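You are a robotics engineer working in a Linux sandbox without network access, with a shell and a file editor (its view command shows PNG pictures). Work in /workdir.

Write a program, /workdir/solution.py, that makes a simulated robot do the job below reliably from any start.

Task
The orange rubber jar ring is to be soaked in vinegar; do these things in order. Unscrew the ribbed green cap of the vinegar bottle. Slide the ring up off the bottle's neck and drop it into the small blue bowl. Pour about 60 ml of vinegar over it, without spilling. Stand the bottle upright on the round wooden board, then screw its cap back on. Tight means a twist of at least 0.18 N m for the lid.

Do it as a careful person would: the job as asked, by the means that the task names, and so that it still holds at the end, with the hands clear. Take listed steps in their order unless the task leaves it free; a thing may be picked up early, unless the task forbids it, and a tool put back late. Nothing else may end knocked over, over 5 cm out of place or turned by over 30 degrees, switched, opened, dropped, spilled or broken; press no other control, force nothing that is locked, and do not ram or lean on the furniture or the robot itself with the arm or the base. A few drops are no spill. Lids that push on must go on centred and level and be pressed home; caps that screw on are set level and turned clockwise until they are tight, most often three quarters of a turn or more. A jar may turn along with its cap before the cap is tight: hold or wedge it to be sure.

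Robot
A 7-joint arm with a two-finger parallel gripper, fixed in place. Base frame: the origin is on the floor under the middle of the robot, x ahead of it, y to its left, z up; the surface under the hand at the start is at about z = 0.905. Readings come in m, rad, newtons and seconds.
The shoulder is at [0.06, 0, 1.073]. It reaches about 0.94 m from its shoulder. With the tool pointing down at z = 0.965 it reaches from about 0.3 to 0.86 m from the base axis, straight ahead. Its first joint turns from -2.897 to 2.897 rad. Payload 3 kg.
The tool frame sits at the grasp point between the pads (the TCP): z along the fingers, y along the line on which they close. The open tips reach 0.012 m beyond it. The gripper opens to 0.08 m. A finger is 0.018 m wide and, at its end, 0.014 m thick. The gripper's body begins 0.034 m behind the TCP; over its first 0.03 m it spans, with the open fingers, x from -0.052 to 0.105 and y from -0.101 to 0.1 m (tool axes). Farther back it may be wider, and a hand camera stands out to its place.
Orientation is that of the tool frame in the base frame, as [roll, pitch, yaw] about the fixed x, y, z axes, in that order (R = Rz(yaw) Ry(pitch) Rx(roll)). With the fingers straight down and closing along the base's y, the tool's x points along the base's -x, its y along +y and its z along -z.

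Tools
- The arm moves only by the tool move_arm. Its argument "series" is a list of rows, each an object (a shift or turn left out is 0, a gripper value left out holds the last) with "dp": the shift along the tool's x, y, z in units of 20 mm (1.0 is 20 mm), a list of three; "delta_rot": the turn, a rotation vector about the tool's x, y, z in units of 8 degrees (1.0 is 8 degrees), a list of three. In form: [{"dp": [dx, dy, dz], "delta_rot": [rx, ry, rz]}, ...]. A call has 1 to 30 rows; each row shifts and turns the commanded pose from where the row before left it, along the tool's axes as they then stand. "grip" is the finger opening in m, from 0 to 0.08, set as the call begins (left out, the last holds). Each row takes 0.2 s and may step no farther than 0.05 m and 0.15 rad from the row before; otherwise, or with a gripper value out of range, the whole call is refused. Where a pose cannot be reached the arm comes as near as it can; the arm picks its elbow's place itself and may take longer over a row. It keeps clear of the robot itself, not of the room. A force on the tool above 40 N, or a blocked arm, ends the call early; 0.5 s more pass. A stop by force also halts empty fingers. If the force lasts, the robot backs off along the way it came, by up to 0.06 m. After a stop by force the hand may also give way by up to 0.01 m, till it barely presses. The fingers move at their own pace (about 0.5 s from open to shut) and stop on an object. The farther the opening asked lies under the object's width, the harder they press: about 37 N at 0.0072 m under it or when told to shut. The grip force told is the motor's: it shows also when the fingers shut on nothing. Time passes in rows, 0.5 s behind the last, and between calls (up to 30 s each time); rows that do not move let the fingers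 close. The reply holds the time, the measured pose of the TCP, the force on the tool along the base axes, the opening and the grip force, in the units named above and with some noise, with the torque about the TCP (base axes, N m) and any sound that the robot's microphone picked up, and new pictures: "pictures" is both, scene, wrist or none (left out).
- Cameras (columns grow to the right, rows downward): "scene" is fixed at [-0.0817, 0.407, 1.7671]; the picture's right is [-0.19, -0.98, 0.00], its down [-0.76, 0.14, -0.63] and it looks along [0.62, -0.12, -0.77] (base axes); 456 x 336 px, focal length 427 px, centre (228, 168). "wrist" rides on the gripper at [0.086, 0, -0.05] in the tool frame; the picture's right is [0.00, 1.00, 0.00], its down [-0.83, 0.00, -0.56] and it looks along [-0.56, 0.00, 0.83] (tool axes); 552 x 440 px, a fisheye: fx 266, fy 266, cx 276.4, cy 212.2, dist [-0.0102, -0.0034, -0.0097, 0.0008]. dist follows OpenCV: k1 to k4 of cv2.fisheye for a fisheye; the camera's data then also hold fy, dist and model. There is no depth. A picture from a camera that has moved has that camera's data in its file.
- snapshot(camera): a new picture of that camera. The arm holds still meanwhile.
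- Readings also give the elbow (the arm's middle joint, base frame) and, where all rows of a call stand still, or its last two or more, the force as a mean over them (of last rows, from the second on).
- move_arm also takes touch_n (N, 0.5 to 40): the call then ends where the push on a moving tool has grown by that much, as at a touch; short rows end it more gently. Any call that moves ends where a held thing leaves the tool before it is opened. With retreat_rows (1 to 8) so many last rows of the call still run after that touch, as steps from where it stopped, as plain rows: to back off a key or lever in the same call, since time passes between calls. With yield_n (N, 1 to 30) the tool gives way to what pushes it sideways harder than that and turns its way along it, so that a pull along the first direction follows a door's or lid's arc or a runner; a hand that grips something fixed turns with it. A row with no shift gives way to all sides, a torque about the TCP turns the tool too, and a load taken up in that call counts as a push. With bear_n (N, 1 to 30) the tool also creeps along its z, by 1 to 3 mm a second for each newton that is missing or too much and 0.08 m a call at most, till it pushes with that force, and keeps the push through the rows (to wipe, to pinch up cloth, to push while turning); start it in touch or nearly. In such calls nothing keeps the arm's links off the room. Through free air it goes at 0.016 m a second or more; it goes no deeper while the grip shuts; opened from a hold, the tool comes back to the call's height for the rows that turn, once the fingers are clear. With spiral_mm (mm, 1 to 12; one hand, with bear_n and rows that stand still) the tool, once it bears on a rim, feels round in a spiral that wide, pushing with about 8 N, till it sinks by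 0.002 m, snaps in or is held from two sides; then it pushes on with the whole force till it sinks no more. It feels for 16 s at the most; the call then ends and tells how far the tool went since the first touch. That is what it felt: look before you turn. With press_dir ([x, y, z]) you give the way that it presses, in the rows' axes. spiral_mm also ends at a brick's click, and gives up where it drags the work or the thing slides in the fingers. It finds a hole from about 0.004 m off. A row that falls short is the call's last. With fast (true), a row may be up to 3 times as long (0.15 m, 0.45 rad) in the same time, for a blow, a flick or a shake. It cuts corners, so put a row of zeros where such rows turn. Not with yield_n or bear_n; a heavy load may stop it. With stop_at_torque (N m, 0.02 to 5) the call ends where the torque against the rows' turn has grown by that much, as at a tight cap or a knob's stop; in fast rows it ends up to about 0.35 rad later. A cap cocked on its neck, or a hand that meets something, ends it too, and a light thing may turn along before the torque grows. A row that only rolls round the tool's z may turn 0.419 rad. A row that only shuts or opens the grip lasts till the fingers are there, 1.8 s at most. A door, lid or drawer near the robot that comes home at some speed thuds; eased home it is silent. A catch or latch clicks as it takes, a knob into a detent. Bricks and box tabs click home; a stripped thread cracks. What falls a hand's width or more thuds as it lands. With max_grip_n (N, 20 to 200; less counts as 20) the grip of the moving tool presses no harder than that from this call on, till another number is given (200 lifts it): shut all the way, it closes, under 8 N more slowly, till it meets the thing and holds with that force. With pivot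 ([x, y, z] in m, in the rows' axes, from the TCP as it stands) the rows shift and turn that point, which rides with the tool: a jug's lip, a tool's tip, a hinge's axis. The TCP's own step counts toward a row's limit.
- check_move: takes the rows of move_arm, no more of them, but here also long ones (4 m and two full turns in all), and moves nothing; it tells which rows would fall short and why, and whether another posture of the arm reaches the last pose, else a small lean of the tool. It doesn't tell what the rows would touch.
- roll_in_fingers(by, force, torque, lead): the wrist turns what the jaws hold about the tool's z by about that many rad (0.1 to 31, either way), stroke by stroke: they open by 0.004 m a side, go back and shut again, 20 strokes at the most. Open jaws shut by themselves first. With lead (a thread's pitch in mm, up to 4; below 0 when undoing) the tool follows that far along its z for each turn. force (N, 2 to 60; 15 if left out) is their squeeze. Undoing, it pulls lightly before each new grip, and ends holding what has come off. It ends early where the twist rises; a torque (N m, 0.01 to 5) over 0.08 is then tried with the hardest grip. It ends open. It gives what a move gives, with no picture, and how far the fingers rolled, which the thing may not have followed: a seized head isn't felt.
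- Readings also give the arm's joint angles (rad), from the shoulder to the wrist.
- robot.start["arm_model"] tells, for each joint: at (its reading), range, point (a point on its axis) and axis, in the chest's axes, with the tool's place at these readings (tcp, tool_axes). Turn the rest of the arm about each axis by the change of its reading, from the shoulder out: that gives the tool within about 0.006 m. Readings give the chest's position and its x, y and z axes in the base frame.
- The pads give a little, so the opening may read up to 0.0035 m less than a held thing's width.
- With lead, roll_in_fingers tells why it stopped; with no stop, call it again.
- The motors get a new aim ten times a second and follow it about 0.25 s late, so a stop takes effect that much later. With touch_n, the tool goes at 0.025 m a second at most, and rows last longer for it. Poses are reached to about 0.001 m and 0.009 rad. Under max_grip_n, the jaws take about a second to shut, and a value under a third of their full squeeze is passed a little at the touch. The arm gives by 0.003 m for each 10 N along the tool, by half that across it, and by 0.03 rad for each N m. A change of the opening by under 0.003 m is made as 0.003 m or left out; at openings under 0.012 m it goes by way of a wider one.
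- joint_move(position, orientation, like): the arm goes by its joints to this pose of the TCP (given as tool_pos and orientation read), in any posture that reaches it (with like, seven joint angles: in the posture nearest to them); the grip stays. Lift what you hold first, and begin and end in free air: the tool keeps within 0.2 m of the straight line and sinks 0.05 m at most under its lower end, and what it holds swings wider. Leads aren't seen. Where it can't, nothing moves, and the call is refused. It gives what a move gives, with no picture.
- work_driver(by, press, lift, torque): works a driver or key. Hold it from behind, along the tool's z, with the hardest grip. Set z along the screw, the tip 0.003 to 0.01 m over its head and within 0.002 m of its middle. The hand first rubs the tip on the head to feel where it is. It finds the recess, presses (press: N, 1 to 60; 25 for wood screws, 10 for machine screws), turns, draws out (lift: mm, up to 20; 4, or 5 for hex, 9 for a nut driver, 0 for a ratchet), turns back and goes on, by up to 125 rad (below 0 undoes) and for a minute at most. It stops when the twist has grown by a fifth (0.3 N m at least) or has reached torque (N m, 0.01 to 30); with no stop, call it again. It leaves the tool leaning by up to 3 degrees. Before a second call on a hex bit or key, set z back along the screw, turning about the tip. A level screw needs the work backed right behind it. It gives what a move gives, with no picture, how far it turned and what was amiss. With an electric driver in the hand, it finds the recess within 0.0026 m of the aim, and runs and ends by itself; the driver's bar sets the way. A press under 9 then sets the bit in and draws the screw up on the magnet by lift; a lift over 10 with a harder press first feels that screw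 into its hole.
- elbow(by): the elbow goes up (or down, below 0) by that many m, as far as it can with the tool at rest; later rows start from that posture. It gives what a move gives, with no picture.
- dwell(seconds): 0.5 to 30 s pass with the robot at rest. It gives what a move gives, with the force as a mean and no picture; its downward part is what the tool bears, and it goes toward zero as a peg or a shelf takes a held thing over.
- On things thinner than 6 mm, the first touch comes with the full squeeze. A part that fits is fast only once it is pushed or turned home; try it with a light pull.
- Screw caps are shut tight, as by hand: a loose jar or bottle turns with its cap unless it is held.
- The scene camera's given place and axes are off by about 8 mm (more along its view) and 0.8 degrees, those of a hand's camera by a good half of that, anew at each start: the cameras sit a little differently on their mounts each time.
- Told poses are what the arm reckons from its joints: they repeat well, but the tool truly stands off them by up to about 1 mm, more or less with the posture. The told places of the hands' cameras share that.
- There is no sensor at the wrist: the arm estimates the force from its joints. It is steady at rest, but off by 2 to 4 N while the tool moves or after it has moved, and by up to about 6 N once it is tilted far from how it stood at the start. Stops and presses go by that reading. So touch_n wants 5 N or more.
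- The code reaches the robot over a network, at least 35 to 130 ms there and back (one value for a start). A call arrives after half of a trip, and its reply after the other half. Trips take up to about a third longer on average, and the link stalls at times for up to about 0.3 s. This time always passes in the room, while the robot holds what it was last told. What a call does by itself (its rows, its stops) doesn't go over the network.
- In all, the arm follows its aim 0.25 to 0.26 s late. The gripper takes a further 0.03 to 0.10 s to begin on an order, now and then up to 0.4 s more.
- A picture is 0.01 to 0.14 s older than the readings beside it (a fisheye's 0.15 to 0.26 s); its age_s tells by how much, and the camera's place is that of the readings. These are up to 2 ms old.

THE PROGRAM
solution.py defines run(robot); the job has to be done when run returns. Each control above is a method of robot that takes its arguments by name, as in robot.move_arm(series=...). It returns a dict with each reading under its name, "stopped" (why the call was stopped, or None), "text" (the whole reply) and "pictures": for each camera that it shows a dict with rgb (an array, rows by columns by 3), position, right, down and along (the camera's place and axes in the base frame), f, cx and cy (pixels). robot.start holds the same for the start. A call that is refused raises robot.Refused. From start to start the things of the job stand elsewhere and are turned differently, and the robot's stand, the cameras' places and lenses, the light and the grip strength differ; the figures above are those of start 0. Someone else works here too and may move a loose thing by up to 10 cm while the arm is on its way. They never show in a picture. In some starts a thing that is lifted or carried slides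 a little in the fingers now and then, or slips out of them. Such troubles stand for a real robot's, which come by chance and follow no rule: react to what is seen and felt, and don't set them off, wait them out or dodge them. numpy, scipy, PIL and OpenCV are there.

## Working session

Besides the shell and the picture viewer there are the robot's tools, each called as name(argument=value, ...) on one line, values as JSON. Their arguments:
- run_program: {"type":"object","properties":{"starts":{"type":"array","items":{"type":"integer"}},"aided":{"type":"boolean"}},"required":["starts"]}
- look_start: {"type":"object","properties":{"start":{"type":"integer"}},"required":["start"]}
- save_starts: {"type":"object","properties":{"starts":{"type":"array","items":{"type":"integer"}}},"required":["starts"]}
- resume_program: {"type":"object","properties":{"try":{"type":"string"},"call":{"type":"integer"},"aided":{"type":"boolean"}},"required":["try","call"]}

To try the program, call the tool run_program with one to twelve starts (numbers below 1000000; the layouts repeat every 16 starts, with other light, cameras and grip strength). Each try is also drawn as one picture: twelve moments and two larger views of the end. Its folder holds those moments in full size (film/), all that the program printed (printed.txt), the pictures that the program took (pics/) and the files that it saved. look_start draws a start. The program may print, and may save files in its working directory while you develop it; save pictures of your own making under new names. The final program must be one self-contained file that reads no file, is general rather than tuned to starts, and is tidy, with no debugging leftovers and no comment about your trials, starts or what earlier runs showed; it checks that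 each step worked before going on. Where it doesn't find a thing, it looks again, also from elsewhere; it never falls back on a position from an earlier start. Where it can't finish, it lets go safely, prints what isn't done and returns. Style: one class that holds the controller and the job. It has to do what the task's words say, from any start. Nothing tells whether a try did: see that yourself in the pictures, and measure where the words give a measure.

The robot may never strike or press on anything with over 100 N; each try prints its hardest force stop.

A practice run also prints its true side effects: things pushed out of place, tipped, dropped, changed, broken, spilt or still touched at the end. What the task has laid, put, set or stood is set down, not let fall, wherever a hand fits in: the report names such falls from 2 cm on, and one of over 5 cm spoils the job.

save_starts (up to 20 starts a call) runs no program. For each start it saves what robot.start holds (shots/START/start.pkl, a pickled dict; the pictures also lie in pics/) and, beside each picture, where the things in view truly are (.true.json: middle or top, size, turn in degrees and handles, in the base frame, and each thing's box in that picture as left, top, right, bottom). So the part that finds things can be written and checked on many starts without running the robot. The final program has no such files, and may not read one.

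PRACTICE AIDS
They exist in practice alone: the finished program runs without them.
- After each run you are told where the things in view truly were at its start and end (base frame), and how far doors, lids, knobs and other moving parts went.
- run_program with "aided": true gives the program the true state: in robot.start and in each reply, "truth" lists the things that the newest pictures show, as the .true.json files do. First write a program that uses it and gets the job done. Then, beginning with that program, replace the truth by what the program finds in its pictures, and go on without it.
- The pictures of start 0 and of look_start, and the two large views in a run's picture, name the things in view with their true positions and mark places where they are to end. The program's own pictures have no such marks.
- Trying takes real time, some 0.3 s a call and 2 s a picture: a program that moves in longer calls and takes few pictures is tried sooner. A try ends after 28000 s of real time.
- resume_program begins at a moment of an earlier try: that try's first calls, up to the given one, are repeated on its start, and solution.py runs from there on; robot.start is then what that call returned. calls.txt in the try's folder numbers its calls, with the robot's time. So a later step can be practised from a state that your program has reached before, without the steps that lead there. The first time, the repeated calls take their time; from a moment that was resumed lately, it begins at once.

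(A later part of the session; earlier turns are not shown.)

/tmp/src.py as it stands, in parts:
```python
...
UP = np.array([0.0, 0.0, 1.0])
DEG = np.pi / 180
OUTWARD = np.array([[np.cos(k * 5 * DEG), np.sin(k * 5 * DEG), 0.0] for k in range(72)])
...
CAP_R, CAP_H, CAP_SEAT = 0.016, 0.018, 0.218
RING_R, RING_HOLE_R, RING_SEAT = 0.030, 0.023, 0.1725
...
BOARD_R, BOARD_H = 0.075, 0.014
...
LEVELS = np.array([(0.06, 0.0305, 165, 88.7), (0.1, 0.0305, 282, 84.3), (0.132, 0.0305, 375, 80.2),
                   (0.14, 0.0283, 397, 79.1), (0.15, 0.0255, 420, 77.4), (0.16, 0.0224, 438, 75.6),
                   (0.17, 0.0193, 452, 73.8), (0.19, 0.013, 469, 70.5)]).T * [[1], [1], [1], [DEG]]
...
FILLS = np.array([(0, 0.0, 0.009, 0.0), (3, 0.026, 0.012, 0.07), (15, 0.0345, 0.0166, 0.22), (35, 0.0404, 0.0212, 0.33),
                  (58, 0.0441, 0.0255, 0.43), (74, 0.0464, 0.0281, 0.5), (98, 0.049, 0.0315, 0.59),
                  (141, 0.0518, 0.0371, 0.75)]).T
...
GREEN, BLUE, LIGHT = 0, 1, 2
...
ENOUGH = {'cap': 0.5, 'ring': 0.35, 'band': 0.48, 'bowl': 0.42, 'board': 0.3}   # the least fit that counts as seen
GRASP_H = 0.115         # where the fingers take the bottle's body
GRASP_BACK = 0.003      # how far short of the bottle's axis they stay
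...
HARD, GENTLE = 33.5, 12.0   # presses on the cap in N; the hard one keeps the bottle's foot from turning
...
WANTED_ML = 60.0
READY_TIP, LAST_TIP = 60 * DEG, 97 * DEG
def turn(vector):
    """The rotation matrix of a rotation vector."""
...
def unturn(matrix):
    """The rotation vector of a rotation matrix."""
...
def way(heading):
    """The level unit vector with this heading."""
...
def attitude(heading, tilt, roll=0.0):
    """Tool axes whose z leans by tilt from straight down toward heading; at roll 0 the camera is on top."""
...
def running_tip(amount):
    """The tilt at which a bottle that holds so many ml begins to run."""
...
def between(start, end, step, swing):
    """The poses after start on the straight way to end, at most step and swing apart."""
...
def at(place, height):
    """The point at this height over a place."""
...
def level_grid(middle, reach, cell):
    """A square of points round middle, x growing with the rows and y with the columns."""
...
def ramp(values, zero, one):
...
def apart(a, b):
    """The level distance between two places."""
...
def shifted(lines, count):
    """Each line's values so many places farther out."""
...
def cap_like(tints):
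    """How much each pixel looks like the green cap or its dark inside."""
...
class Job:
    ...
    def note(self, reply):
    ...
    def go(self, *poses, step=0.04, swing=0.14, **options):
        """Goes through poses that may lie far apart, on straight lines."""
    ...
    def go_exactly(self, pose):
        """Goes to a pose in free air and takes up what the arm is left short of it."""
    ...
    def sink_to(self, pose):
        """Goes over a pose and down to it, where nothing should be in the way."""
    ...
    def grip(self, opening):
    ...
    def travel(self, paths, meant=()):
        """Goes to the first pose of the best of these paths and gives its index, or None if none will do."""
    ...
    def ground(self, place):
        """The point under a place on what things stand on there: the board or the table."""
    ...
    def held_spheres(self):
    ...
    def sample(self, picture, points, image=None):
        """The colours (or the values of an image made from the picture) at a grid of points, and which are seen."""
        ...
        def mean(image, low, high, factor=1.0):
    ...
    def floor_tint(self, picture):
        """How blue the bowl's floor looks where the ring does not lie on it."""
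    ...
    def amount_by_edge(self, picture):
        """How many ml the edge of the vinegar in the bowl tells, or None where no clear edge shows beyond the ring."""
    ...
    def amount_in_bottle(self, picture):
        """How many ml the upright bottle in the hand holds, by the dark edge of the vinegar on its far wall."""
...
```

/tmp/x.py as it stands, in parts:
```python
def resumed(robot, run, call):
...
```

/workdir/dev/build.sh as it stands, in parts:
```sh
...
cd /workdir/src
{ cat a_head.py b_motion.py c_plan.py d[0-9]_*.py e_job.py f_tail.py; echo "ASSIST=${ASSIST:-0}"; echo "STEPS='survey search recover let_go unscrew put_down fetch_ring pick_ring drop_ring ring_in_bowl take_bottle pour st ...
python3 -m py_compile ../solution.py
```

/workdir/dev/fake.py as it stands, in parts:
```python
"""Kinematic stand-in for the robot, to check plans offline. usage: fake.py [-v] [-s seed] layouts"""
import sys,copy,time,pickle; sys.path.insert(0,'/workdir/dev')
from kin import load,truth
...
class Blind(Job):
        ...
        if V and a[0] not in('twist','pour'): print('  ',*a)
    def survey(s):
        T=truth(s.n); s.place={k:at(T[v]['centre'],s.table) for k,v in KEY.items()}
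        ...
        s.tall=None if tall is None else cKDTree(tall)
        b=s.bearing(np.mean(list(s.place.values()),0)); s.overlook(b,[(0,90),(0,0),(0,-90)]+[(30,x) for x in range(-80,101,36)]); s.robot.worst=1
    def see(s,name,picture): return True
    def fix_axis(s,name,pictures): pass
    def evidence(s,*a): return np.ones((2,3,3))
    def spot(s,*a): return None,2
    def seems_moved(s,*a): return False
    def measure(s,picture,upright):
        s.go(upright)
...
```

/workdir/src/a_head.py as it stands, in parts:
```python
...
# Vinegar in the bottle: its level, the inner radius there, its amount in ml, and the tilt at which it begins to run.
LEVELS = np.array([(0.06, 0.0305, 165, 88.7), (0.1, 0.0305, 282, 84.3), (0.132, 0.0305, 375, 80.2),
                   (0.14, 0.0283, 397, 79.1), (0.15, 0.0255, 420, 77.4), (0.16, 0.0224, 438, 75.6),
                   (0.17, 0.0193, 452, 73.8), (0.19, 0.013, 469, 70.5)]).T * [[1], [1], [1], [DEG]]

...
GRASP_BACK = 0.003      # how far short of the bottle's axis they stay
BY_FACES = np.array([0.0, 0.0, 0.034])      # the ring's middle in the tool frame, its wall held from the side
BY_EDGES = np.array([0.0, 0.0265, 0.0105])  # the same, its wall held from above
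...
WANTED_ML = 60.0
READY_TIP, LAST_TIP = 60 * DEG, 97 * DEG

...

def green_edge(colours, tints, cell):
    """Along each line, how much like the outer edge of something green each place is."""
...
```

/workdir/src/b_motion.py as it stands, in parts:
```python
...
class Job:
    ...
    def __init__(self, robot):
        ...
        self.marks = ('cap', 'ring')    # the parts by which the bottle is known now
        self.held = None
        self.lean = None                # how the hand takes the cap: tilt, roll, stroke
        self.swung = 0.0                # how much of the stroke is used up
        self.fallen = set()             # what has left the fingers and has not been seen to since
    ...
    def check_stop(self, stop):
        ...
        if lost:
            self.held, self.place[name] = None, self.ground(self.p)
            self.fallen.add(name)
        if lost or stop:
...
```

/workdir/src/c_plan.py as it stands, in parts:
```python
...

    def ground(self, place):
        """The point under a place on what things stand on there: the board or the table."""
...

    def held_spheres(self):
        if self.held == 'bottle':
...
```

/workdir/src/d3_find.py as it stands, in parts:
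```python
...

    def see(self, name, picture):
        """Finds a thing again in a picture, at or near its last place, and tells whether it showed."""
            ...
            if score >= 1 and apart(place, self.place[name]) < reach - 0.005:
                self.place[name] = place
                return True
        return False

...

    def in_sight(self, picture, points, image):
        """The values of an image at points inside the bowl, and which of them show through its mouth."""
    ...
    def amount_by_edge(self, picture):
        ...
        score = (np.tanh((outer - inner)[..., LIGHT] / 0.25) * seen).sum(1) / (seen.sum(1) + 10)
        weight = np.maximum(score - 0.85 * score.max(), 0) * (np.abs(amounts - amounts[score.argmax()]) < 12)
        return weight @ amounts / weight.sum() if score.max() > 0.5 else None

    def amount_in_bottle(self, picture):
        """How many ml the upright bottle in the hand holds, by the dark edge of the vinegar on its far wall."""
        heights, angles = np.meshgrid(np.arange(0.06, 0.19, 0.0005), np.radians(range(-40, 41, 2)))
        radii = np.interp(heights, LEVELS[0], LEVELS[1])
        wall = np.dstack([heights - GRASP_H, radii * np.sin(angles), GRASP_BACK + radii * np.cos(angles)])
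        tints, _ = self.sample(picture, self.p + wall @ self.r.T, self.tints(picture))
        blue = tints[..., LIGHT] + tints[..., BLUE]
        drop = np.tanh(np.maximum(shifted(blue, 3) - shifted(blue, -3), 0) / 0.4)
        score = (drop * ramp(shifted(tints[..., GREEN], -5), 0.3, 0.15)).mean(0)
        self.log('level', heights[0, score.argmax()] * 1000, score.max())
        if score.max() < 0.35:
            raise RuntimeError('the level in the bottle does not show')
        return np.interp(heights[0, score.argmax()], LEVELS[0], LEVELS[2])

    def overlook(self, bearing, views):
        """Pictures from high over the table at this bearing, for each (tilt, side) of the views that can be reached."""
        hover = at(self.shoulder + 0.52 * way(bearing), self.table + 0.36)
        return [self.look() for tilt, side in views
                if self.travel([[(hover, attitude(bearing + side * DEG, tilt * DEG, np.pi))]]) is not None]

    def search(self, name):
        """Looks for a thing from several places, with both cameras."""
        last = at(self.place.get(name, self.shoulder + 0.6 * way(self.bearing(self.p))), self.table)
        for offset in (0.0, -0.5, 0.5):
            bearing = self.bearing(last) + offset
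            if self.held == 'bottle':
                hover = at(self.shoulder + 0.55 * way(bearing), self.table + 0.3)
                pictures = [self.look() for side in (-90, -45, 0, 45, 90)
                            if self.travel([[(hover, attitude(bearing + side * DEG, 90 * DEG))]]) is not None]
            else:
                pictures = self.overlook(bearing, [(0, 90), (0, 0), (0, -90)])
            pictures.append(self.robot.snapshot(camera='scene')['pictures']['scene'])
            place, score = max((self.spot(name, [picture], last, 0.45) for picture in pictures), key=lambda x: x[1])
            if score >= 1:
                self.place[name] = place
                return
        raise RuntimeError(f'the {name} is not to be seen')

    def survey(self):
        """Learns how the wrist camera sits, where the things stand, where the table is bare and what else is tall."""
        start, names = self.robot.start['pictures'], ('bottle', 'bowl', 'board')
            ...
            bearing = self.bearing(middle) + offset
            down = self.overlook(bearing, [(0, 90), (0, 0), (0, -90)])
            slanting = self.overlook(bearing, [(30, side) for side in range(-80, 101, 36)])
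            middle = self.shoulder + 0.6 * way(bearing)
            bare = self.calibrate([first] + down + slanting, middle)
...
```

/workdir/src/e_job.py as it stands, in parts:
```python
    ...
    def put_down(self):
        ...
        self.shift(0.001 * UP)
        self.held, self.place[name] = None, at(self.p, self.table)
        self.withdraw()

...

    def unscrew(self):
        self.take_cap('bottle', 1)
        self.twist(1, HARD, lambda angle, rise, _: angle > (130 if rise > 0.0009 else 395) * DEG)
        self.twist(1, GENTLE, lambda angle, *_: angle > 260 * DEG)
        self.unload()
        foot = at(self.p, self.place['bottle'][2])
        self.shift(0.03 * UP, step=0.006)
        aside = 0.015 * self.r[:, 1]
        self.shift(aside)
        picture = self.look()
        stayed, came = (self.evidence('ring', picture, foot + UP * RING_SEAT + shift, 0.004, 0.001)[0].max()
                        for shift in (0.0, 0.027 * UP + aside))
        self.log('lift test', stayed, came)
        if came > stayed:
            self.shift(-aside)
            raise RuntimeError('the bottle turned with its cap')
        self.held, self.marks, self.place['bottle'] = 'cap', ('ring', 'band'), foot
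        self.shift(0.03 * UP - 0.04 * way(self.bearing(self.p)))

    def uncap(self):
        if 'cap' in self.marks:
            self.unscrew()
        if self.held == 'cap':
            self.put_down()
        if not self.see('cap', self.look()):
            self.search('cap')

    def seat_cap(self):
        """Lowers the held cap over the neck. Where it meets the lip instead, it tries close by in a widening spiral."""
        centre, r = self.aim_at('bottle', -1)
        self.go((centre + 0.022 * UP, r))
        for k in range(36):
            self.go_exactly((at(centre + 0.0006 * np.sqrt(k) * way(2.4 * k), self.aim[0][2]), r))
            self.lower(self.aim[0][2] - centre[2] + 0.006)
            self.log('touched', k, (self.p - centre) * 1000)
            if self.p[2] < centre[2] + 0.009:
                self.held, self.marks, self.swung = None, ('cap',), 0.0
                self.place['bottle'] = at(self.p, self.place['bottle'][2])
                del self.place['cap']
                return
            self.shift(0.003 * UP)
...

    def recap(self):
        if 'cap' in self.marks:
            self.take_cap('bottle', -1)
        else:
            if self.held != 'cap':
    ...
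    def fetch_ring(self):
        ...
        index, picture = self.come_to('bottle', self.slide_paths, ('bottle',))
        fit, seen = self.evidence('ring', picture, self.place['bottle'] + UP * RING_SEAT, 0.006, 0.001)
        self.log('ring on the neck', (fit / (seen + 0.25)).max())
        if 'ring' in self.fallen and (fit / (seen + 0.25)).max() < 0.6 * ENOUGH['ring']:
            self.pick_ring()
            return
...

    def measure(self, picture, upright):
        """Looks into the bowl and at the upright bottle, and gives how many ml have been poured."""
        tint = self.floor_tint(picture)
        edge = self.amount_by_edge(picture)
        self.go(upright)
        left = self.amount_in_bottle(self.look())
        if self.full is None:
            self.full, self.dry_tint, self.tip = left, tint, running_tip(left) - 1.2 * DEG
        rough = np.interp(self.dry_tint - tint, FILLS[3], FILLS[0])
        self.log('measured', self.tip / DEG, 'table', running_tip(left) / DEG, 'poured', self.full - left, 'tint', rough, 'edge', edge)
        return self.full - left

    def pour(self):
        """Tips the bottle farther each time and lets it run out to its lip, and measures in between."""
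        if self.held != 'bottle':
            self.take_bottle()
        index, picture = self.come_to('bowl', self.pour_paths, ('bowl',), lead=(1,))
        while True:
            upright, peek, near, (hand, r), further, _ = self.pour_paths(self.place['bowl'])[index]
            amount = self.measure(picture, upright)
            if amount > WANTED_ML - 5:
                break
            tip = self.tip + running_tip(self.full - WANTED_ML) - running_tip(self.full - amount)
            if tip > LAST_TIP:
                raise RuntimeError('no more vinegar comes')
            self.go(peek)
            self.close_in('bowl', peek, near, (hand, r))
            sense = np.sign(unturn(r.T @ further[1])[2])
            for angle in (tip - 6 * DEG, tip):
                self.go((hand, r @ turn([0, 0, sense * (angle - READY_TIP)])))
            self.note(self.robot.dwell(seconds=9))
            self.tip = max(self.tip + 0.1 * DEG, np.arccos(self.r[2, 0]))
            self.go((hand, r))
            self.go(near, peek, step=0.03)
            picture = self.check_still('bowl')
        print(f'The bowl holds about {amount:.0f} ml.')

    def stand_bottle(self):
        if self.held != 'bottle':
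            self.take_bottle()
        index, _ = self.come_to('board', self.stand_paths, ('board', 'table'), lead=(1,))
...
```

```bash
cd /workdir; python3 - <<'EOF'
import sys; sys.path.insert(0,'/workdir/dev')
from ed import *
cut(D3,"    def amount_in_bottle(","    def survey(",'''    def amount_in_bottle(self, picture):
        """How many ml the upright bottle in the hand holds, by the dark edge of the vinegar on its far wall.

        The middle of that wall is left out, for there the light comes through under the surface.
        """
        levels = np.arange(0.06, 0.19, 0.0005)
        heights, angles = np.meshgrid(levels, np.radians([*range(-50, -29, 2), *range(30, 51, 2)]))
        radii = np.interp(heights, LEVELS[0], LEVELS[1])
        wall = np.dstack([heights - GRASP_H, radii * np.sin(angles), GRASP_BACK + radii * np.cos(angles)])
        tints, _ = self.sample(picture, self.p + wall @ self.r.T, self.tints(picture))
        blue = tints[..., LIGHT] + tints[..., BLUE]
        drop = np.tanh(np.maximum(shifted(blue, 3) - shifted(blue, -3), 0) / 0.4)
        dark = np.mean([ramp(shifted(blue, -k), -0.2, -0.6) for k in range(3, 30, 3)], axis=0)
        no_label = ramp(shifted(tints[..., GREEN], -5), 0.3, 0.15)
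        score = (drop * dark * no_label).mean(0)
        self.log('level', peak(levels, score, 0.003) * 1000, score.max())
        return np.interp(peak(levels, score, 0.003), LEVELS[0], LEVELS[2]) if score.max() > 0.3 else None

    def overlook(self, middle, views):
        """Pictures from high over a place, for each (tilt, side) of the views that can be reached."""
        hover, bearing = at(middle, self.table + 0.36), self.bearing(middle)
        return [self.look() for tilt, side in views
                if self.travel([[(hover, attitude(bearing + side * DEG, tilt * DEG, np.pi))]]) is not None]

    def search(self, name):
        """Looks for a thing with both cameras, first round its last place and then farther and from elsewhere."""
        last = self.place.get(name, at(self.shoulder + 0.6 * way(self.bearing(self.p)), self.table))
        nearest = np.clip(apart(last, self.shoulder) - 0.05, 0.45, 0.68)
        for distance, offset, reach in ((nearest, 0.0, 0.15), (0.52, 0.0, 0.45), (0.52, -0.5, 0.45), (0.52, 0.5, 0.45)):
            middle = self.shoulder + distance * way(self.bearing(last) + offset)
            if self.held == 'bottle':
                poses = [(at(middle, self.table + 0.3), attitude(self.bearing(middle) + side * DEG, 90 * DEG))
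                         for side in (-90, -45, 0, 45, 90)]
                pictures = [self.look() for pose in poses if self.travel([[pose]]) is not None]
            else:
                pictures = self.overlook(middle, [(0, 90), (0, 0), (0, -90)])
            pictures.append(self.robot.snapshot(camera='scene')['pictures']['scene'])
            place, score = max((self.spot(name, [picture], last, reach) for picture in pictures), key=lambda x: x[1])
            if score >= 1:
                self.mark(name, place)
                return
        raise RuntimeError(f'the {name} is not to be seen')

''')
sub(D3,"""        weight = np.maximum(score - 0.85 * score.max(), 0) * (np.abs(amounts - amounts[score.argmax()]) < 12)
        return weight @ amounts / weight.sum() if score.max() > 0.5 else None
""","""        return peak(amounts, score, 12) if score.max() > 0.5 and amounts[score.argmax()] > 32 else None
""")
sub(A,"def green_edge(",'''def peak(values, scores, reach):
    """The middle of the highest peak of the scores."""
    weight = np.maximum(scores - 0.75 * scores.max(), 1e-12) * (np.abs(values - values[scores.argmax()]) < reach)
    return weight @ values / weight.sum()


def green_edge(''')
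sub(D3,"""            down = self.overlook(bearing, [(0, 90), (0, 0), (0, -90)])
            slanting = self.overlook(bearing, [(30, side) for side in range(-80, 101, 36)])
""","""            down = self.overlook(self.shoulder + 0.52 * way(bearing), [(0, 90), (0, 0), (0, -90)])
            slanting = self.overlook(self.shoulder + 0.52 * way(bearing), [(30, side) for side in range(-80, 101, 36)])
""")
sub('dev/fake.py',"s.overlook(b,","s.overlook(s.shoulder+0.52*way(b),")
sub(D3,"""                self.place[name] = place
                return True
""","""                self.mark(name, place)
                return True
""")
sub(D3,"    def see(self",'''    def shows(self, part, picture, point):
        """How well a part shows at about this point: 1 is enough."""
        fit, seen = self.evidence(part, picture, point, 0.005, 0.001)
        return (fit / (seen + 0.25)).max() / ENOUGH[part]

    def mark(self, name, place):
        """Notes where a thing stands, on the table or on the board."""
        on_board = name != 'board' and 'board' in self.place and apart(place, self.place['board']) < BOARD_R
        self.place[name] = at(place, self.table + BOARD_H * on_board)

    def see(self''')
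sub(D3,"    def in_sight(self",'''    def lying_axis(self, picture):
        """The heading of the cap's axis if, seen from straight above, it lies on its side; else None."""
        cell = 0.0005
        grid = level_grid(self.place['cap'] + UP * CAP_R, 0.03, cell)
        blob = cap_like(self.sample(picture, grid, self.tints(picture))[0]) > 0.5
        blob = cv2.morphologyEx(np.uint8(blob), cv2.MORPH_OPEN, np.ones((3, 3)))
        points = grid[blob > 0, :2]
        if len(points) < 100:
            raise RuntimeError('the cap does not show clearly')
        spans = np.ptp(points @ OUTWARD[:, :2].T, axis=0)
        self.log('cap spans', spans.min() * 1000, spans.max() * 1000, spans.argmin() * 5)
        return spans.argmin() * 5 * DEG if spans.min() < CAP_R + CAP_H / 2 else None

    def in_sight(self''')
cut(C,"    def ground(self","    def held_spheres(","")
sub(B,"            self.held, self.place[name] = None, self.ground(self.p)\n","            self.held = None\n            self.mark(name, self.p)\n")

cut(E,"    def unscrew(","    def seat_cap(",'''    def unscrew(self):
        self.take_cap('bottle', 1)
        self.twist(1, HARD, lambda angle, rise, _: angle > (130 if rise > 0.0009 else 395) * DEG)
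        self.twist(1, GENTLE, lambda angle, *_: angle > 260 * DEG)
        self.unload()
        self.mark('bottle', self.p)
        self.held, self.marks = 'cap', ('ring', 'band')
        self.shift(0.03 * UP, step=0.006)
        aside = 0.015 * self.r[:, 1]
        self.shift(aside)
        picture = self.look()
        stayed, came = (self.shows('ring', picture, self.place['bottle'] + UP * RING_SEAT + shift)
                        for shift in (0.0, 0.027 * UP + aside))
        self.log('lift test', stayed, came)
        if came > stayed:
            self.held, self.marks = None, ('cap', 'ring')
            self.shift(-aside)
            raise RuntimeError('the bottle turned with its cap')
        self.shift(0.03 * UP - 0.04 * way(self.bearing(self.p)))

    def probe_paths(self, place):
        """Ways to a look straight down at the cap, and from there with one fingertip to just over its middle."""
        rs = [attitude(heading, 0.0) for heading in np.radians(range(-180, 180, 15))]
        return [[(place + r @ [-0.086, 0, -0.1], r), (place + r @ [0, 0.047, -0.06], r), (place + r @ [0, 0.047, -0.038], r)]
                for r in rs]

    def roll_over(self, headings):
        """Pinches the cap with the hand leaning one way and sets it down leaning the other. Gives the heading taken."""
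        stations = ((44, 0.08), (44, 0.017), (44, 0.04), (6, 0.04), (-32, 0.04), (-32, 0.028), (-32, 0.08))
        paths = [[(self.place['cap'] + UP * height, attitude(heading, tilt * DEG)) for tilt, height in stations]
                 for heading in headings]
        index = self.travel(paths, ('cap', 'table'))
        if index is None:
            raise RuntimeError('there is no way to roll the cap over')
        _, grasp, *swing, low, away = paths[index]
        self.sink_to(grasp)
        self.pinch_cap(grasp)
        self.go(*swing, step=0.01)
        self.go(low, step=0.0015, touch_n=6)
        self.log('rolled')
        self.grip(2 * CAP_R + 0.005)
        self.go(away, step=0.01)
        return headings[index]

    def right_cap(self):
        """Rolls the cap over, a quarter turn at a time, until a fingertip set on it meets its top."""
        rolled = None
        for _ in range(8):
            self.grip(0.08)
            index, picture = self.come_to('cap', self.probe_paths, ('cap', 'table'))
            axis = self.lying_axis(picture)
            if axis is not None:
                rolled = self.roll_over([way_round for way_round in (axis, axis + np.pi)
                                         if rolled is None or np.cos(way_round - rolled) >= 0])
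                continue
            _, above, near = self.probe_paths(self.place['cap'])[index]
            self.go(above)
            self.go_exactly(near)
            upright = self.lower(0.017)
            self.log('probed', upright, (self.p - near[0]) * 1000)
            self.go(above)
            if upright:
                return
            rolled = self.roll_over(np.radians(range(-180, 180, 15)))
        raise RuntimeError('the cap does not come to stand')

    def seek_cap(self):
        """Finds a cap that has left the fingers: on the neck, or else on the table, where it is set upright."""
        if self.shows('cap', self.look(), self.place['bottle'] + UP * (CAP_SEAT + 0.01)) >= 1:
            self.marks = ('cap',)
            del self.place['cap']
        else:
            self.right_cap()
        self.fallen.remove('cap')

    def uncap(self):
        if 'cap' in self.fallen:
            self.seek_cap()
        if 'cap' in self.marks:
            self.unscrew()
        if self.held == 'cap':
            self.put_down()
        if not self.see('cap', self.look()):
            self.fallen.add('cap')
            raise RuntimeError('the cap is not where it was set down')

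''')
sub(E,"""    def recap(self):
""","""    def recap(self):
        if 'cap' in self.fallen:
            self.seek_cap()
""")
sub(E,"""        fit, seen = self.evidence('ring', picture, self.place['bottle'] + UP * RING_SEAT, 0.006, 0.001)
        self.log('ring on the neck', (fit / (seen + 0.25)).max())
        if 'ring' in self.fallen and (fit / (seen + 0.25)).max() < 0.6 * ENOUGH['ring']:
""","""        if 'ring' in self.fallen and self.shows('ring', picture, self.place['bottle'] + UP * RING_SEAT) < 0.7:
""")
cut(E,"    def measure(","    def stand_bottle(",'''    def measure(self, picture, upright):
        """How many ml have been poured, by this picture of the bowl and a look at the bottle held upright.

        The bowl's tint tells it roughly, the edge of a deep enough pool and the level in the bottle more exactly.
        """
        tint, by_edge = self.floor_tint(picture), self.amount_by_edge(picture)
        self.go(upright)
        left = self.amount_in_bottle(self.look())
        if self.tip is None:
            self.full, self.dry_tint = left, tint
            self.tip = running_tip(left or LEVELS[2, -1]) - 1.2 * DEG
            return 0.0
        by_tint = np.interp(self.dry_tint - tint, FILLS[3], FILLS[0])
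        by_level = self.full - left if self.full and left else by_edge or by_tint
        self.log('measured', self.tip / DEG, 'table', running_tip(left or 0) / DEG, 'level', by_level, 'tint', by_tint, 'edge', by_edge)
        return np.median([by_level, by_edge, by_tint]) if by_edge else np.clip(by_level, by_tint - 15, by_tint + 15)

    def pour(self):
        """Tips the bottle farther each time and lets it run out to its lip, and measures in between."""
        if self.held != 'bottle':
            self.take_bottle()
        index, picture = self.come_to('bowl', self.pour_paths, ('bowl',), lead=(1,))
        while True:
            upright, peek, near, (hand, r), further, _ = self.pour_paths(self.place['bowl'])[index]
            amount = self.measure(picture, upright)
            if amount > WANTED_ML - 5:
                break
            tip = running_tip(np.interp(-self.tip, -LEVELS[3], LEVELS[2]) - (WANTED_ML - amount))
            if tip <= self.tip:
                raise RuntimeError('no more vinegar comes')
            self.go(peek)
            self.close_in('bowl', peek, near, (hand, r))
            sense = np.sign(unturn(r.T @ further[1])[2])
            for angle in (tip - 6 * DEG, tip):
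                self.go((hand, r @ turn([0, 0, sense * (angle - READY_TIP)])))
            self.tip = tip
            self.note(self.robot.dwell(seconds=9))
            self.log('tipped', tip / DEG, np.arccos(self.r[2, 0]) / DEG)
            self.go((hand, r))
            self.go(near, peek, step=0.03)
            picture = self.check_still('bowl')
        print(f'The bowl holds about {amount:.0f} ml.')

''')
sub(A,"""LEVELS = np.array([(0.06, 0.0305, 165, 88.7), (0.1, 0.0305, 282, 84.3), (0.132, 0.0305, 375, 80.2),
                   (0.14, 0.0283, 397, 79.1), (0.15, 0.0255, 420, 77.4), (0.16, 0.0224, 438, 75.6),
                   (0.17, 0.0193, 452, 73.8), (0.19, 0.013, 469, 70.5)]).T * [[1], [1], [1], [DEG]]""",
"""LEVELS = np.array([(0.02, 0.0305, 48, 95.0), (0.06, 0.0305, 165, 88.9), (0.1, 0.0305, 282, 84.6),
                   (0.13, 0.0305, 369, 80.7), (0.14, 0.028, 395, 79.2), (0.15, 0.0255, 417, 77.5),
                   (0.16, 0.0224, 435, 75.7), (0.17, 0.0193, 449, 73.9), (0.19, 0.013, 466, 70.5)]).T
LEVELS[3] *= DEG""")
sub(A,"READY_TIP, LAST_TIP = 60 * DEG, 97 * DEG","READY_TIP, LAST_TIP = 60 * DEG, LEVELS[3, 0]")
sub(E,"self.held, self.place[name] = None, at(self.p, self.table)\n        self.withdraw()","self.held = None\n        self.mark(name, self.p)\n        self.withdraw()")
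sub('dev/build.sh',"seat_cap recap","seat_cap recap seek_cap roll_over")
sub('dev/fake.py',"    def evidence(s,*a): return np.ones((2,3,3))\n","    def shows(s,*a): return 1\n")
EOF
dev/build.sh && timeout 560 python3 dev/fake.py 1 3
```

```text
1 ok 329 cpu 4.0 [  0.   0. 200.] [  0.   0. 200.] tall 1.000
3 ok 418 cpu 4.7 [38.  0. 80.] [38.  0. 80.] tall 0.076
```

run_program(starts=[51,58], aided=true)

```text
start 51: the program ran to its end; ended at 509 s after 377 calls; force stops 0; side effects: none; picture: runs/031_start51/film.png
truly, at the start (base frame, m): condiment bottle middle [0.547, 0.622, 1.021], turned 172.0 degrees; rubber jar seal middle [0.547, 0.622, 1.077], turned 172.0 degrees; small bowl middle [0.397, 0.52, 0.938], turned -109.0 degrees; round cheese board middle [0.751, 0.421, 0.912], turned 7.0 degrees; lid middle [0.547, 0.622, 1.132], turned 172.0 degrees
truly, at the end (base frame, m): condiment bottle middle [0.754, 0.42, 1.035], turned 37.0 degrees; small bowl middle [0.36, 0.603, 0.938], turned -108.0 degrees; round cheese board middle [0.751, 0.421, 0.912], turned 6.0 degrees; lid middle [0.754, 0.42, 1.146], turned 112.0 degrees; lilac bunch middle [1.047, 0.194, 1.231], turned -135.0 degrees; tall vase middle [1.068, 0.205, 1.055], turned -135.0 degrees
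t0 lid[0.753, 0.418, 1.146] y135 t0
   sight bottle [-1.1 -0.7]
   sight bottle [-0.4 -0.7]
   sight bottle [-0.1 -0.3]
   aimed bottle [-0.7 -0.3]
[371] 502.9s twist 320.0 rise -6.2 0.381 [-0.2251  1.8035] | p [0.7531 0.4195 1.1549] F [-0.8, -2.2, 33.6] w 0.0306 31.0 con[0.754, 0.42, 1.035] y38 t0 lid[0.754, 0.42, 1.146] y113 t0
[376] 507.8s tight True -1.1 -6.2 | p [0.7269 0.3991 1.2166] F [0.9, -1.4, 0.7] w 0.0796 0.1 con[0.754, 0.42, 1.035] y37 t0 lid[0.754, 0.42, 1.146] y112 t0
   [377] spot bottle w n1 reach 0.015 score 1.60 err [-0.3  0.2] [0.7537 0.4202 0.9199]
The job is done.
cpu 16

start 58: the program ran to its end; ended at 414 s after 299 calls; force stops 0; side effects: none; picture: runs/031_start58/film.png
truly, at the start (base frame, m): condiment bottle middle [0.584, 0.641, 1.021], turned -169.0 degrees; rubber jar seal middle [0.584, 0.641, 1.077], turned -169.0 degrees; small bowl middle [0.303, 0.512, 0.938], turned -8.0 degrees; round cheese board middle [0.679, 0.341, 0.912], turned 56.0 degrees
truly, at the end (base frame, m): condiment bottle middle [0.676, 0.337, 1.035], turned 57.0 degrees; small bowl middle [0.303, 0.512, 0.938], turned -8.0 degrees; round cheese board middle [0.679, 0.342, 0.912], turned 55.0 degrees; lid middle [0.676, 0.337, 1.146], turned -146.0 degrees; lilac bunch middle [1.047, 0.194, 1.231], turned -135.0 degrees
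 0.3681 -1.3749] | p [0.6757 0.3366 1.1512] F [-0.3, 0.3, 31.0] w 0.0306 42.2 con[0.677, 0.337, 1.035] y90 t0 lid[0.677, 0.336, 1.146] y-113 t0
[293] 408.2s twist 300.0 rise -2.2 0.098 [-0.5319 -0.6749] | p [0.6748 0.3373 1.151 ] F [-0.3, -1.0, 34.3] w 0.0306 42.1 con[0.676, 0.337, 1.035] y58 t0 lid[0.676, 0.337, 1.146] y-145 t0
[298] 412.8s tight True -1.0 -2.2 | p [0.6737 0.3375 1.2147] F [0.6, 2.1, -0.2] w 0.08 0.1 con[0.676, 0.337, 1.035] y57 t0 lid[0.676, 0.337, 1.146] y-146 t0
   [299] spot bottle w n1 reach 0.015 score 1.60 err [ 1.4 -1.2] [0.6774 0.3358 0.9194]
The job is done.
cpu 14
```

```bash
cd /workdir; for r in 51 58; do echo == $r; dev/show.sh 031_start$r 'measured|tipped|Trouble|MOVED|holds|RAISED|probed|rolled|spans' 130; dev/show.sh 031_start$r . 250 | awk '/>> recap/{f=1} f' | grep -E 'twist|touched' | sed -E 's/\| p.*F/F/; s/ rub.*//' | cut -c1-200; done; python3 dev/t_pinch.py 031_start51 031_start58
```

```text
== 51
 [134] !!MOVED small bowl [0.397, 0.52, 0.938] -> [0.36, 0.603, 0.938]
 [172] move_arm stopped in row 5: the held thing left the tool; the commanded pose is now the measured one
[172] 241.9s !!RAISED take_bottle RuntimeError('the bottle left the fingers') | p [0.5459 0.6198 1.1017] F [-0.4, -1.1, -1.5] w 0.
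Trouble: the bottle left the fingers.
[204] 293.6s tipped 82.052 82.036 | p [0.4897 0.6302 1.0303] F [1.5, 0.1, -4.9] w 0.0635 31.1 con[0.495, 0.635, 1.03] y-104 t82 li
[209] 301.2s measured 82.052 table 82.567 level 51.991 tint 27.068 edge None | p [0.5149 0.5264 1.1058] F [0.0, 0.1, -5.8] w 0.063
[215] 317.2s tipped 82.856 82.723 | p [0.4894 0.6305 1.0307] F [-0.6, 0.2, -8.6] w 0.0635 31.1 con[0.497, 0.638, 1.03] y-102 t83 l
[220] 324.2s measured 82.856 table 83.46 level 71.917 tint 55.865 edge 52.094 | p [0.5142 0.5269 1.1057] F [-1.1, 2.0, -6.6] w 0.0
The bowl holds about 56 ml.
[257] 380.0s touched 0 [0.2935 0.3983 4.0193] F [-0.5, 1.9, 2.7] w 0.0306 30.9 con[0.75, 0.422, 1.036] y176 t0 lid[0.75, 0.422, 1.15] y162 t0
[261] 384.2s twist 26.667 rise -0.3 -0.167 [-0.2 0.1] F [-0.4, 0.7, 11.3] w 0.0306 31.4 con[0.75, 0.422, 1.035] y176 t0 lid[0.75, 0.422, 1.149] y136 t0
[262] 385.8s twist 53.333 rise -0.6 -0.171 [0.5 0.1] F [-1.3, -1.6, 8.5] w 0.0306 30.9 con[0.75, 0.422, 1.035] y176 t0 lid[0.75, 0.422, 1.149] y110 t0
[264] 388.3s twist 80.0 rise -0.9 -0.322 [0.4 0.2] F [-1.3, 1.2, 9.6] w 0.0306 30.9 con[0.75, 0.422, 1.035] y176 t0 lid[0.75, 0.422, 1.149] y83 t0
[280] 405.5s twist 106.667 rise -1.1 0.127 [ 0.0012 -0.3265] F [1.0, 2.6, 8.8] w 0.0306 30.8 con[0.75, 0.422, 1.035] y176 t0 lid[0.75, 0.422, 1.148] y56 t0
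[286] 411.3s twist 26.667 rise -0.4 0.131 [-0.2988 -0.0265] F [-1.7, 0.1, 30.2] w 0.0306 31.2 con[0.75, 0.422, 1.035] y176 t0 lid[0.75, 0.422, 1.148] y30 t0
[288] 413.8s twist 53.333 rise -0.8 -0.105 [ 0.1012 -0.1265] F [-0.4, 0.0, 31.4] w 0.0306 30.1 con[0.751, 0.422, 1.035] y175 t0 lid[0.751, 0.422, 1.147] y4 t0
[305] 431.5s twist 80.0 rise -1.1 0.025 [-1.3353 0.525 ] F [2.0, -0.8, 29.7] w 0.0306 30.9 con[0.75, 0.422, 1.035] y175 t0 lid[0.75, 0.422, 1.147] y-23 t0
[307] 433.9s twist 106.667 rise -1.5 0.077 [-0.2353 0.525 ] F [-2.3, -1.9, 30.0] w 0.0306 30.8 con[0.75, 0.422, 1.035] y175 t0 lid[0.751, 0.422, 1.147] y-49 t0
[309] 436.3s twist 133.333 rise -2.0 0.029 [-0.4353 0.225 ] F [-3.1, 0.8, 30.2] w 0.0306 31.4 con[0.75, 0.422, 1.035] y175 t0 lid[0.75, 0.421, 1.147] y-75 t0
[328] 456.1s twist 160.0 rise -2.3 0.25 [-0.6121 0.3585] F [0.7, -1.0, 34.1] w 0.0308 30.9 con[0.75, 0.422, 1.035] y174 t0 lid[0.75, 0.422, 1.146] y-102 t0
[329] 457.7s twist 186.667 rise -2.5 0.157 [-0.7121 2.3585] F [-0.8, -1.2, 30.2] w 0.0308 31.1 con[0.75, 0.424, 1.035] y157 t0 lid[0.75, 0.424, 1.146] y-127 t0
[331] 460.2s twist 213.333 rise -2.6 0.073 [ 0.9879 -1.6415] F [0.4, -0.7, 31.8] w 0.0308 31.1 con[0.752, 0.419, 1.035] y131 t0 lid[0.752, 0.419, 1.146] y-153 t0
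[349] 479.1s twist 240.0 rise -2.8 0.45 [-0.2792 1.4155] F [0.6, -1.4, 30.3] w 0.0308 30.4 con[0.752, 0.421, 1.035] y106 t0 lid[0.753, 0.421, 1.146] y-179 t0
[351] 481.6s twist 266.667 rise -4.4 0.308 [-0.0792 0.6155] F [0.9, -0.3, 28.6] w 0.0306 30.8 con[0.753, 0.42, 1.035] y86 t0 lid[0.753, 0.419, 1.146] y161 t0
[353] 484.0s twist 293.333 rise -4.7 0.22 [ 0.4208 -0.6845] F [-0.4, -2.6, 31.8] w 0.0306 30.5 con[0.754, 0.418, 1.035] y59 t0 lid[0.753, 0.418, 1.146] y135 t0
[371] 502.9s twist 320.0 rise -6.2 0.381 [-0.2251 1.8035] F [-0.8, -2.2, 33.6] w 0.0306 31.0 con[0.754, 0.42, 1.035] y38 t0 lid[0.754, 0.42, 1.146] y113 t0
== 58
[185] 251.4s tipped 80.946 80.775 | p [0.4258 0.5627 1.0299] F [0.2, -1.9, -6.8] w 0.0655 43.1 con[0.424, 0.565, 1.03] y-82 t81 li
[190] 258.3s measured 80.946 table 80.338 level 34.632 tint 29.698 edge 34.415 | p [0.47 0.4647 1.1055] F [0.0, -1.4, -6.4] w 0.06
[196] 273.5s tipped 82.093 81.807 | p [0.4259 0.5625 1.0296] F [1.2, -2.1, -6.9] w 0.0653 42.5 con[0.425, 0.566, 1.03] y-83 t82 li
[201] 280.2s measured 82.093 table 82.41 level 79.06 tint 52.815 edge 54.969 | p [0.47 0.4656 1.1051] F [-0.6, -0.9, -6.8] w 0.065
[207] 295.6s tipped 82.318 81.979 | p [0.4256 0.5629 1.03 ] F [1.2, -2.0, -7.3] w 0.0653 42.2 con[0.43, 0.568, 1.029] y-83 t82 lid
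[212] 302.3s measured 82.318 table 82.678 level 85.025 tint 58.283 edge 60.756 | p [0.4701 0.4649 1.1052] F [0.4, -2.4, -7.3] w 0.
The bowl holds about 61 ml.
[251] 356.1s touched 0 [-0.4149 0.2075 14.7958] F [0.1, 0.8, 1.4] w 0.0306 43.3 con[0.675, 0.34, 1.035] y-177 t0 lid[0.676, 0.339, 1.16] y-110 t0
[254] 360.3s touched 1 [-0.5149 0.3075 3.8958] F [0.5, 1.6, 1.5] w 0.0306 43.0 con[0.676, 0.339, 1.036] y-177 t0 lid[0.676, 0.339, 1.15] y-110 t0
[258] 364.4s twist 33.333 rise -0.2 -0.12 [ 0.1 -0.4] F [-0.6, -0.3, 9.6] w 0.0306 43.1 con[0.676, 0.339, 1.035] y-177 t0 lid[0.676, 0.339, 1.149] y-143 t0
[259] 366.1s twist 66.667 rise -0.5 -0.239 [-0.1 0. ] F [0.8, 0.4, 8.3] w 0.0306 43.2 con[0.675, 0.339, 1.035] y-178 t0 lid[0.675, 0.339, 1.149] y-176 t0
[261] 368.6s twist 100.0 rise -1.0 -0.35 [ 0.1 -0.4] F [0.0, 1.4, 11.0] w 0.0306 43.5 con[0.675, 0.339, 1.035] y-178 t0 lid[0.675, 0.339, 1.148] y150 t0
[267] 374.2s twist 33.333 rise -0.3 -0.239 [0.1 0.1] F [0.5, -0.9, 32.0] w 0.0306 43.1 con[0.675, 0.339, 1.035] y-178 t0 lid[0.675, 0.339, 1.148] y118 t0
[268] 375.9s twist 66.667 rise -1.0 -0.246 [ 0.7 -1. ] F [0.0, -1.3, 31.6] w 0.0306 43.1 con[0.675, 0.339, 1.035] y-178 t0 lid[0.675, 0.339, 1.147] y84 t0
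[269] 377.7s twist 100.0 rise -1.0 -0.153 [-0.3 -0.2] F [-1.0, -1.8, 32.3] w 0.0306 43.2 con[0.675, 0.339, 1.035] y-178 t0 lid[0.675, 0.339, 1.147] y50 t0
[286] 397.9s twist 133.333 rise -1.4 -0.095 [-0.6319 0.1251] F [-0.3, 0.5, 31.8] w 0.0306 43.3 con[0.675, 0.339, 1.035] y-178 t0 lid[0.674, 0.339, 1.147] y18 t0
[287] 399.6s twist 166.667 rise -1.5 0.104 [-0.1319 0.0251] F [-1.9, -0.3, 32.4] w 0.0306 43.2 con[0.675, 0.339, 1.035] y-179 t0 lid[0.675, 0.339, 1.146] y-15 t0
[288] 401.4s twist 200.0 rise -1.8 0.219 [ 0.3681 -0.4749] F [0.1, -0.3, 30.4] w 0.0306 43.0 con[0.676, 0.338, 1.035] y156 t0 lid[0.676, 0.338, 1.146] y-47 t0
[291] 404.7s twist 233.333 rise -2.1 0.094 [0.8681 0.7251] F [-0.3, 1.1, 33.0] w 0.0306 42.6 con[0.677, 0.339, 1.035] y123 t0 lid[0.677, 0.339, 1.146] y-80 t0
[292] 406.4s twist 266.667 rise -2.0 0.089 [ 0.3681 -1.3749] F [-0.3, 0.3, 31.0] w 0.0306 42.2 con[0.677, 0.337, 1.035] y90 t0 lid[0.677, 0.336, 1.146] y-113 t0
[293] 408.2s twist 300.0 rise -2.2 0.098 [-0.5319 -0.6749] F [-0.3, -1.0, 34.3] w 0.0306 42.1 con[0.676, 0.337, 1.035] y58 t0 lid[0.676, 0.337, 1.146] y-145 t0
031_start51
  table 0.9059
   144 before [-1.4 -0.5 34. ] 0 after [-1.6  1.9 35.4] 11 w 0.0023 bottle [0.546, 0.622, 1.021] 0 next [-1.9  1.4 35.8] 0.0023
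031_start58
  table 0.9054
   148 before [-0.7 -0.5 36. ] 0 after [-0.5 -2.  37.7] 10 w 0.0016 bottle [0.584, 0.639, 1.021] 0 next [-0.9 -1.3 37.6] 0.0016
```

```bash
cd /workdir; sed -i 's/^BY_FACES = np.array(\[0.0, 0.0, 0.034\])/BY_FACES = np.array([0.0, 0.0, 0.033])/' src/a_head.py; cat dev/resume.py > /tmp/x.py; cat >> /tmp/x.py <<'EOF'

def run(robot):
    j = resumed(robot, '026_start51', 122)
    j.held, j.marks = None, ('ring', 'band'); j.mark('cap', j.p); j.fallen = {'cap'}
    j.recover()
    print(j.attempt(j.uncap, 3))
    j.log('end')
    for k in range(2):
        j.come_to('cap', j.probe_paths, ('cap', 'table'))
        j.roll_over(np.radians(range(-180, 180, 15)))
        j.fallen = {'cap'}
        print(j.attempt(j.uncap, 3))
        j.log('end')
EOF
dev/build.sh /tmp/x.py
```

```text
(no output)
```

resume_program(try="026_start51", call=122, aided=true)

```text
start 51: the program ran to its end; ended at 539 s after 223 calls; force stops 0; side effects: none; picture: runs/032_start51/film.png
truly, at the start (base frame, m): condiment bottle middle [0.547, 0.622, 1.021], turned 172.0 degrees; rubber jar seal middle [0.547, 0.622, 1.077], turned 172.0 degrees; small bowl middle [0.397, 0.52, 0.938], turned -109.0 degrees; round cheese board middle [0.751, 0.421, 0.912], turned 7.0 degrees; lid middle [0.547, 0.622, 1.132], turned 172.0 degrees
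truly, at the end (base frame, m): condiment bottle middle [0.545, 0.622, 1.021], turned -170.0 degrees; rubber jar seal middle [0.545, 0.622, 1.078], turned -170.0 degrees; small bowl middle [0.397, 0.52, 0.938], turned -109.0 degrees; round cheese board middle [0.751, 0.421, 0.912], turned 7.0 degrees; lid middle [0.531, 0.306, 0.914], turned -91.0 degrees; bar chair middle [0.397, 0.327, 0.434], turned 126.0 degrees
 0.1] w 0.08 0.0 con[0.545, 0.622, 1.021] y-170 t0 lid[0.531, 0.306, 0.914] y-91 t0 rub[0.545, 0.622, 1.078] y-170 t0
[221] 536.7s probed True [ 0.5722  0.0081 -9.4685] | p [0.5314 0.2588 0.9347] F [-0.6, -1.3, 0.4] w 0.08 0.1 con[0.545, 0.622, 1.021] y-170 t0 lid[0.531, 0.306, 0.914] y-91 t0 rub[0.545, 0.622, 1.078] y-170 t0
   [223] spot cap w n1 reach 0.015 score 1.53 err [-1.1  0.7] [0.5299 0.3067 0.9062]
True
[223] 538.5s end | p [0.5307 0.2588 0.9659] F [0.4, -0.5, -2.0] w 0.08 0.0 con[0.545, 0.622, 1.021] y-170 t0 lid[0.531, 0.306, 0.914] y-91 t0 rub[0.545, 0.622, 1.078] y-170 t0
cpu 5
```

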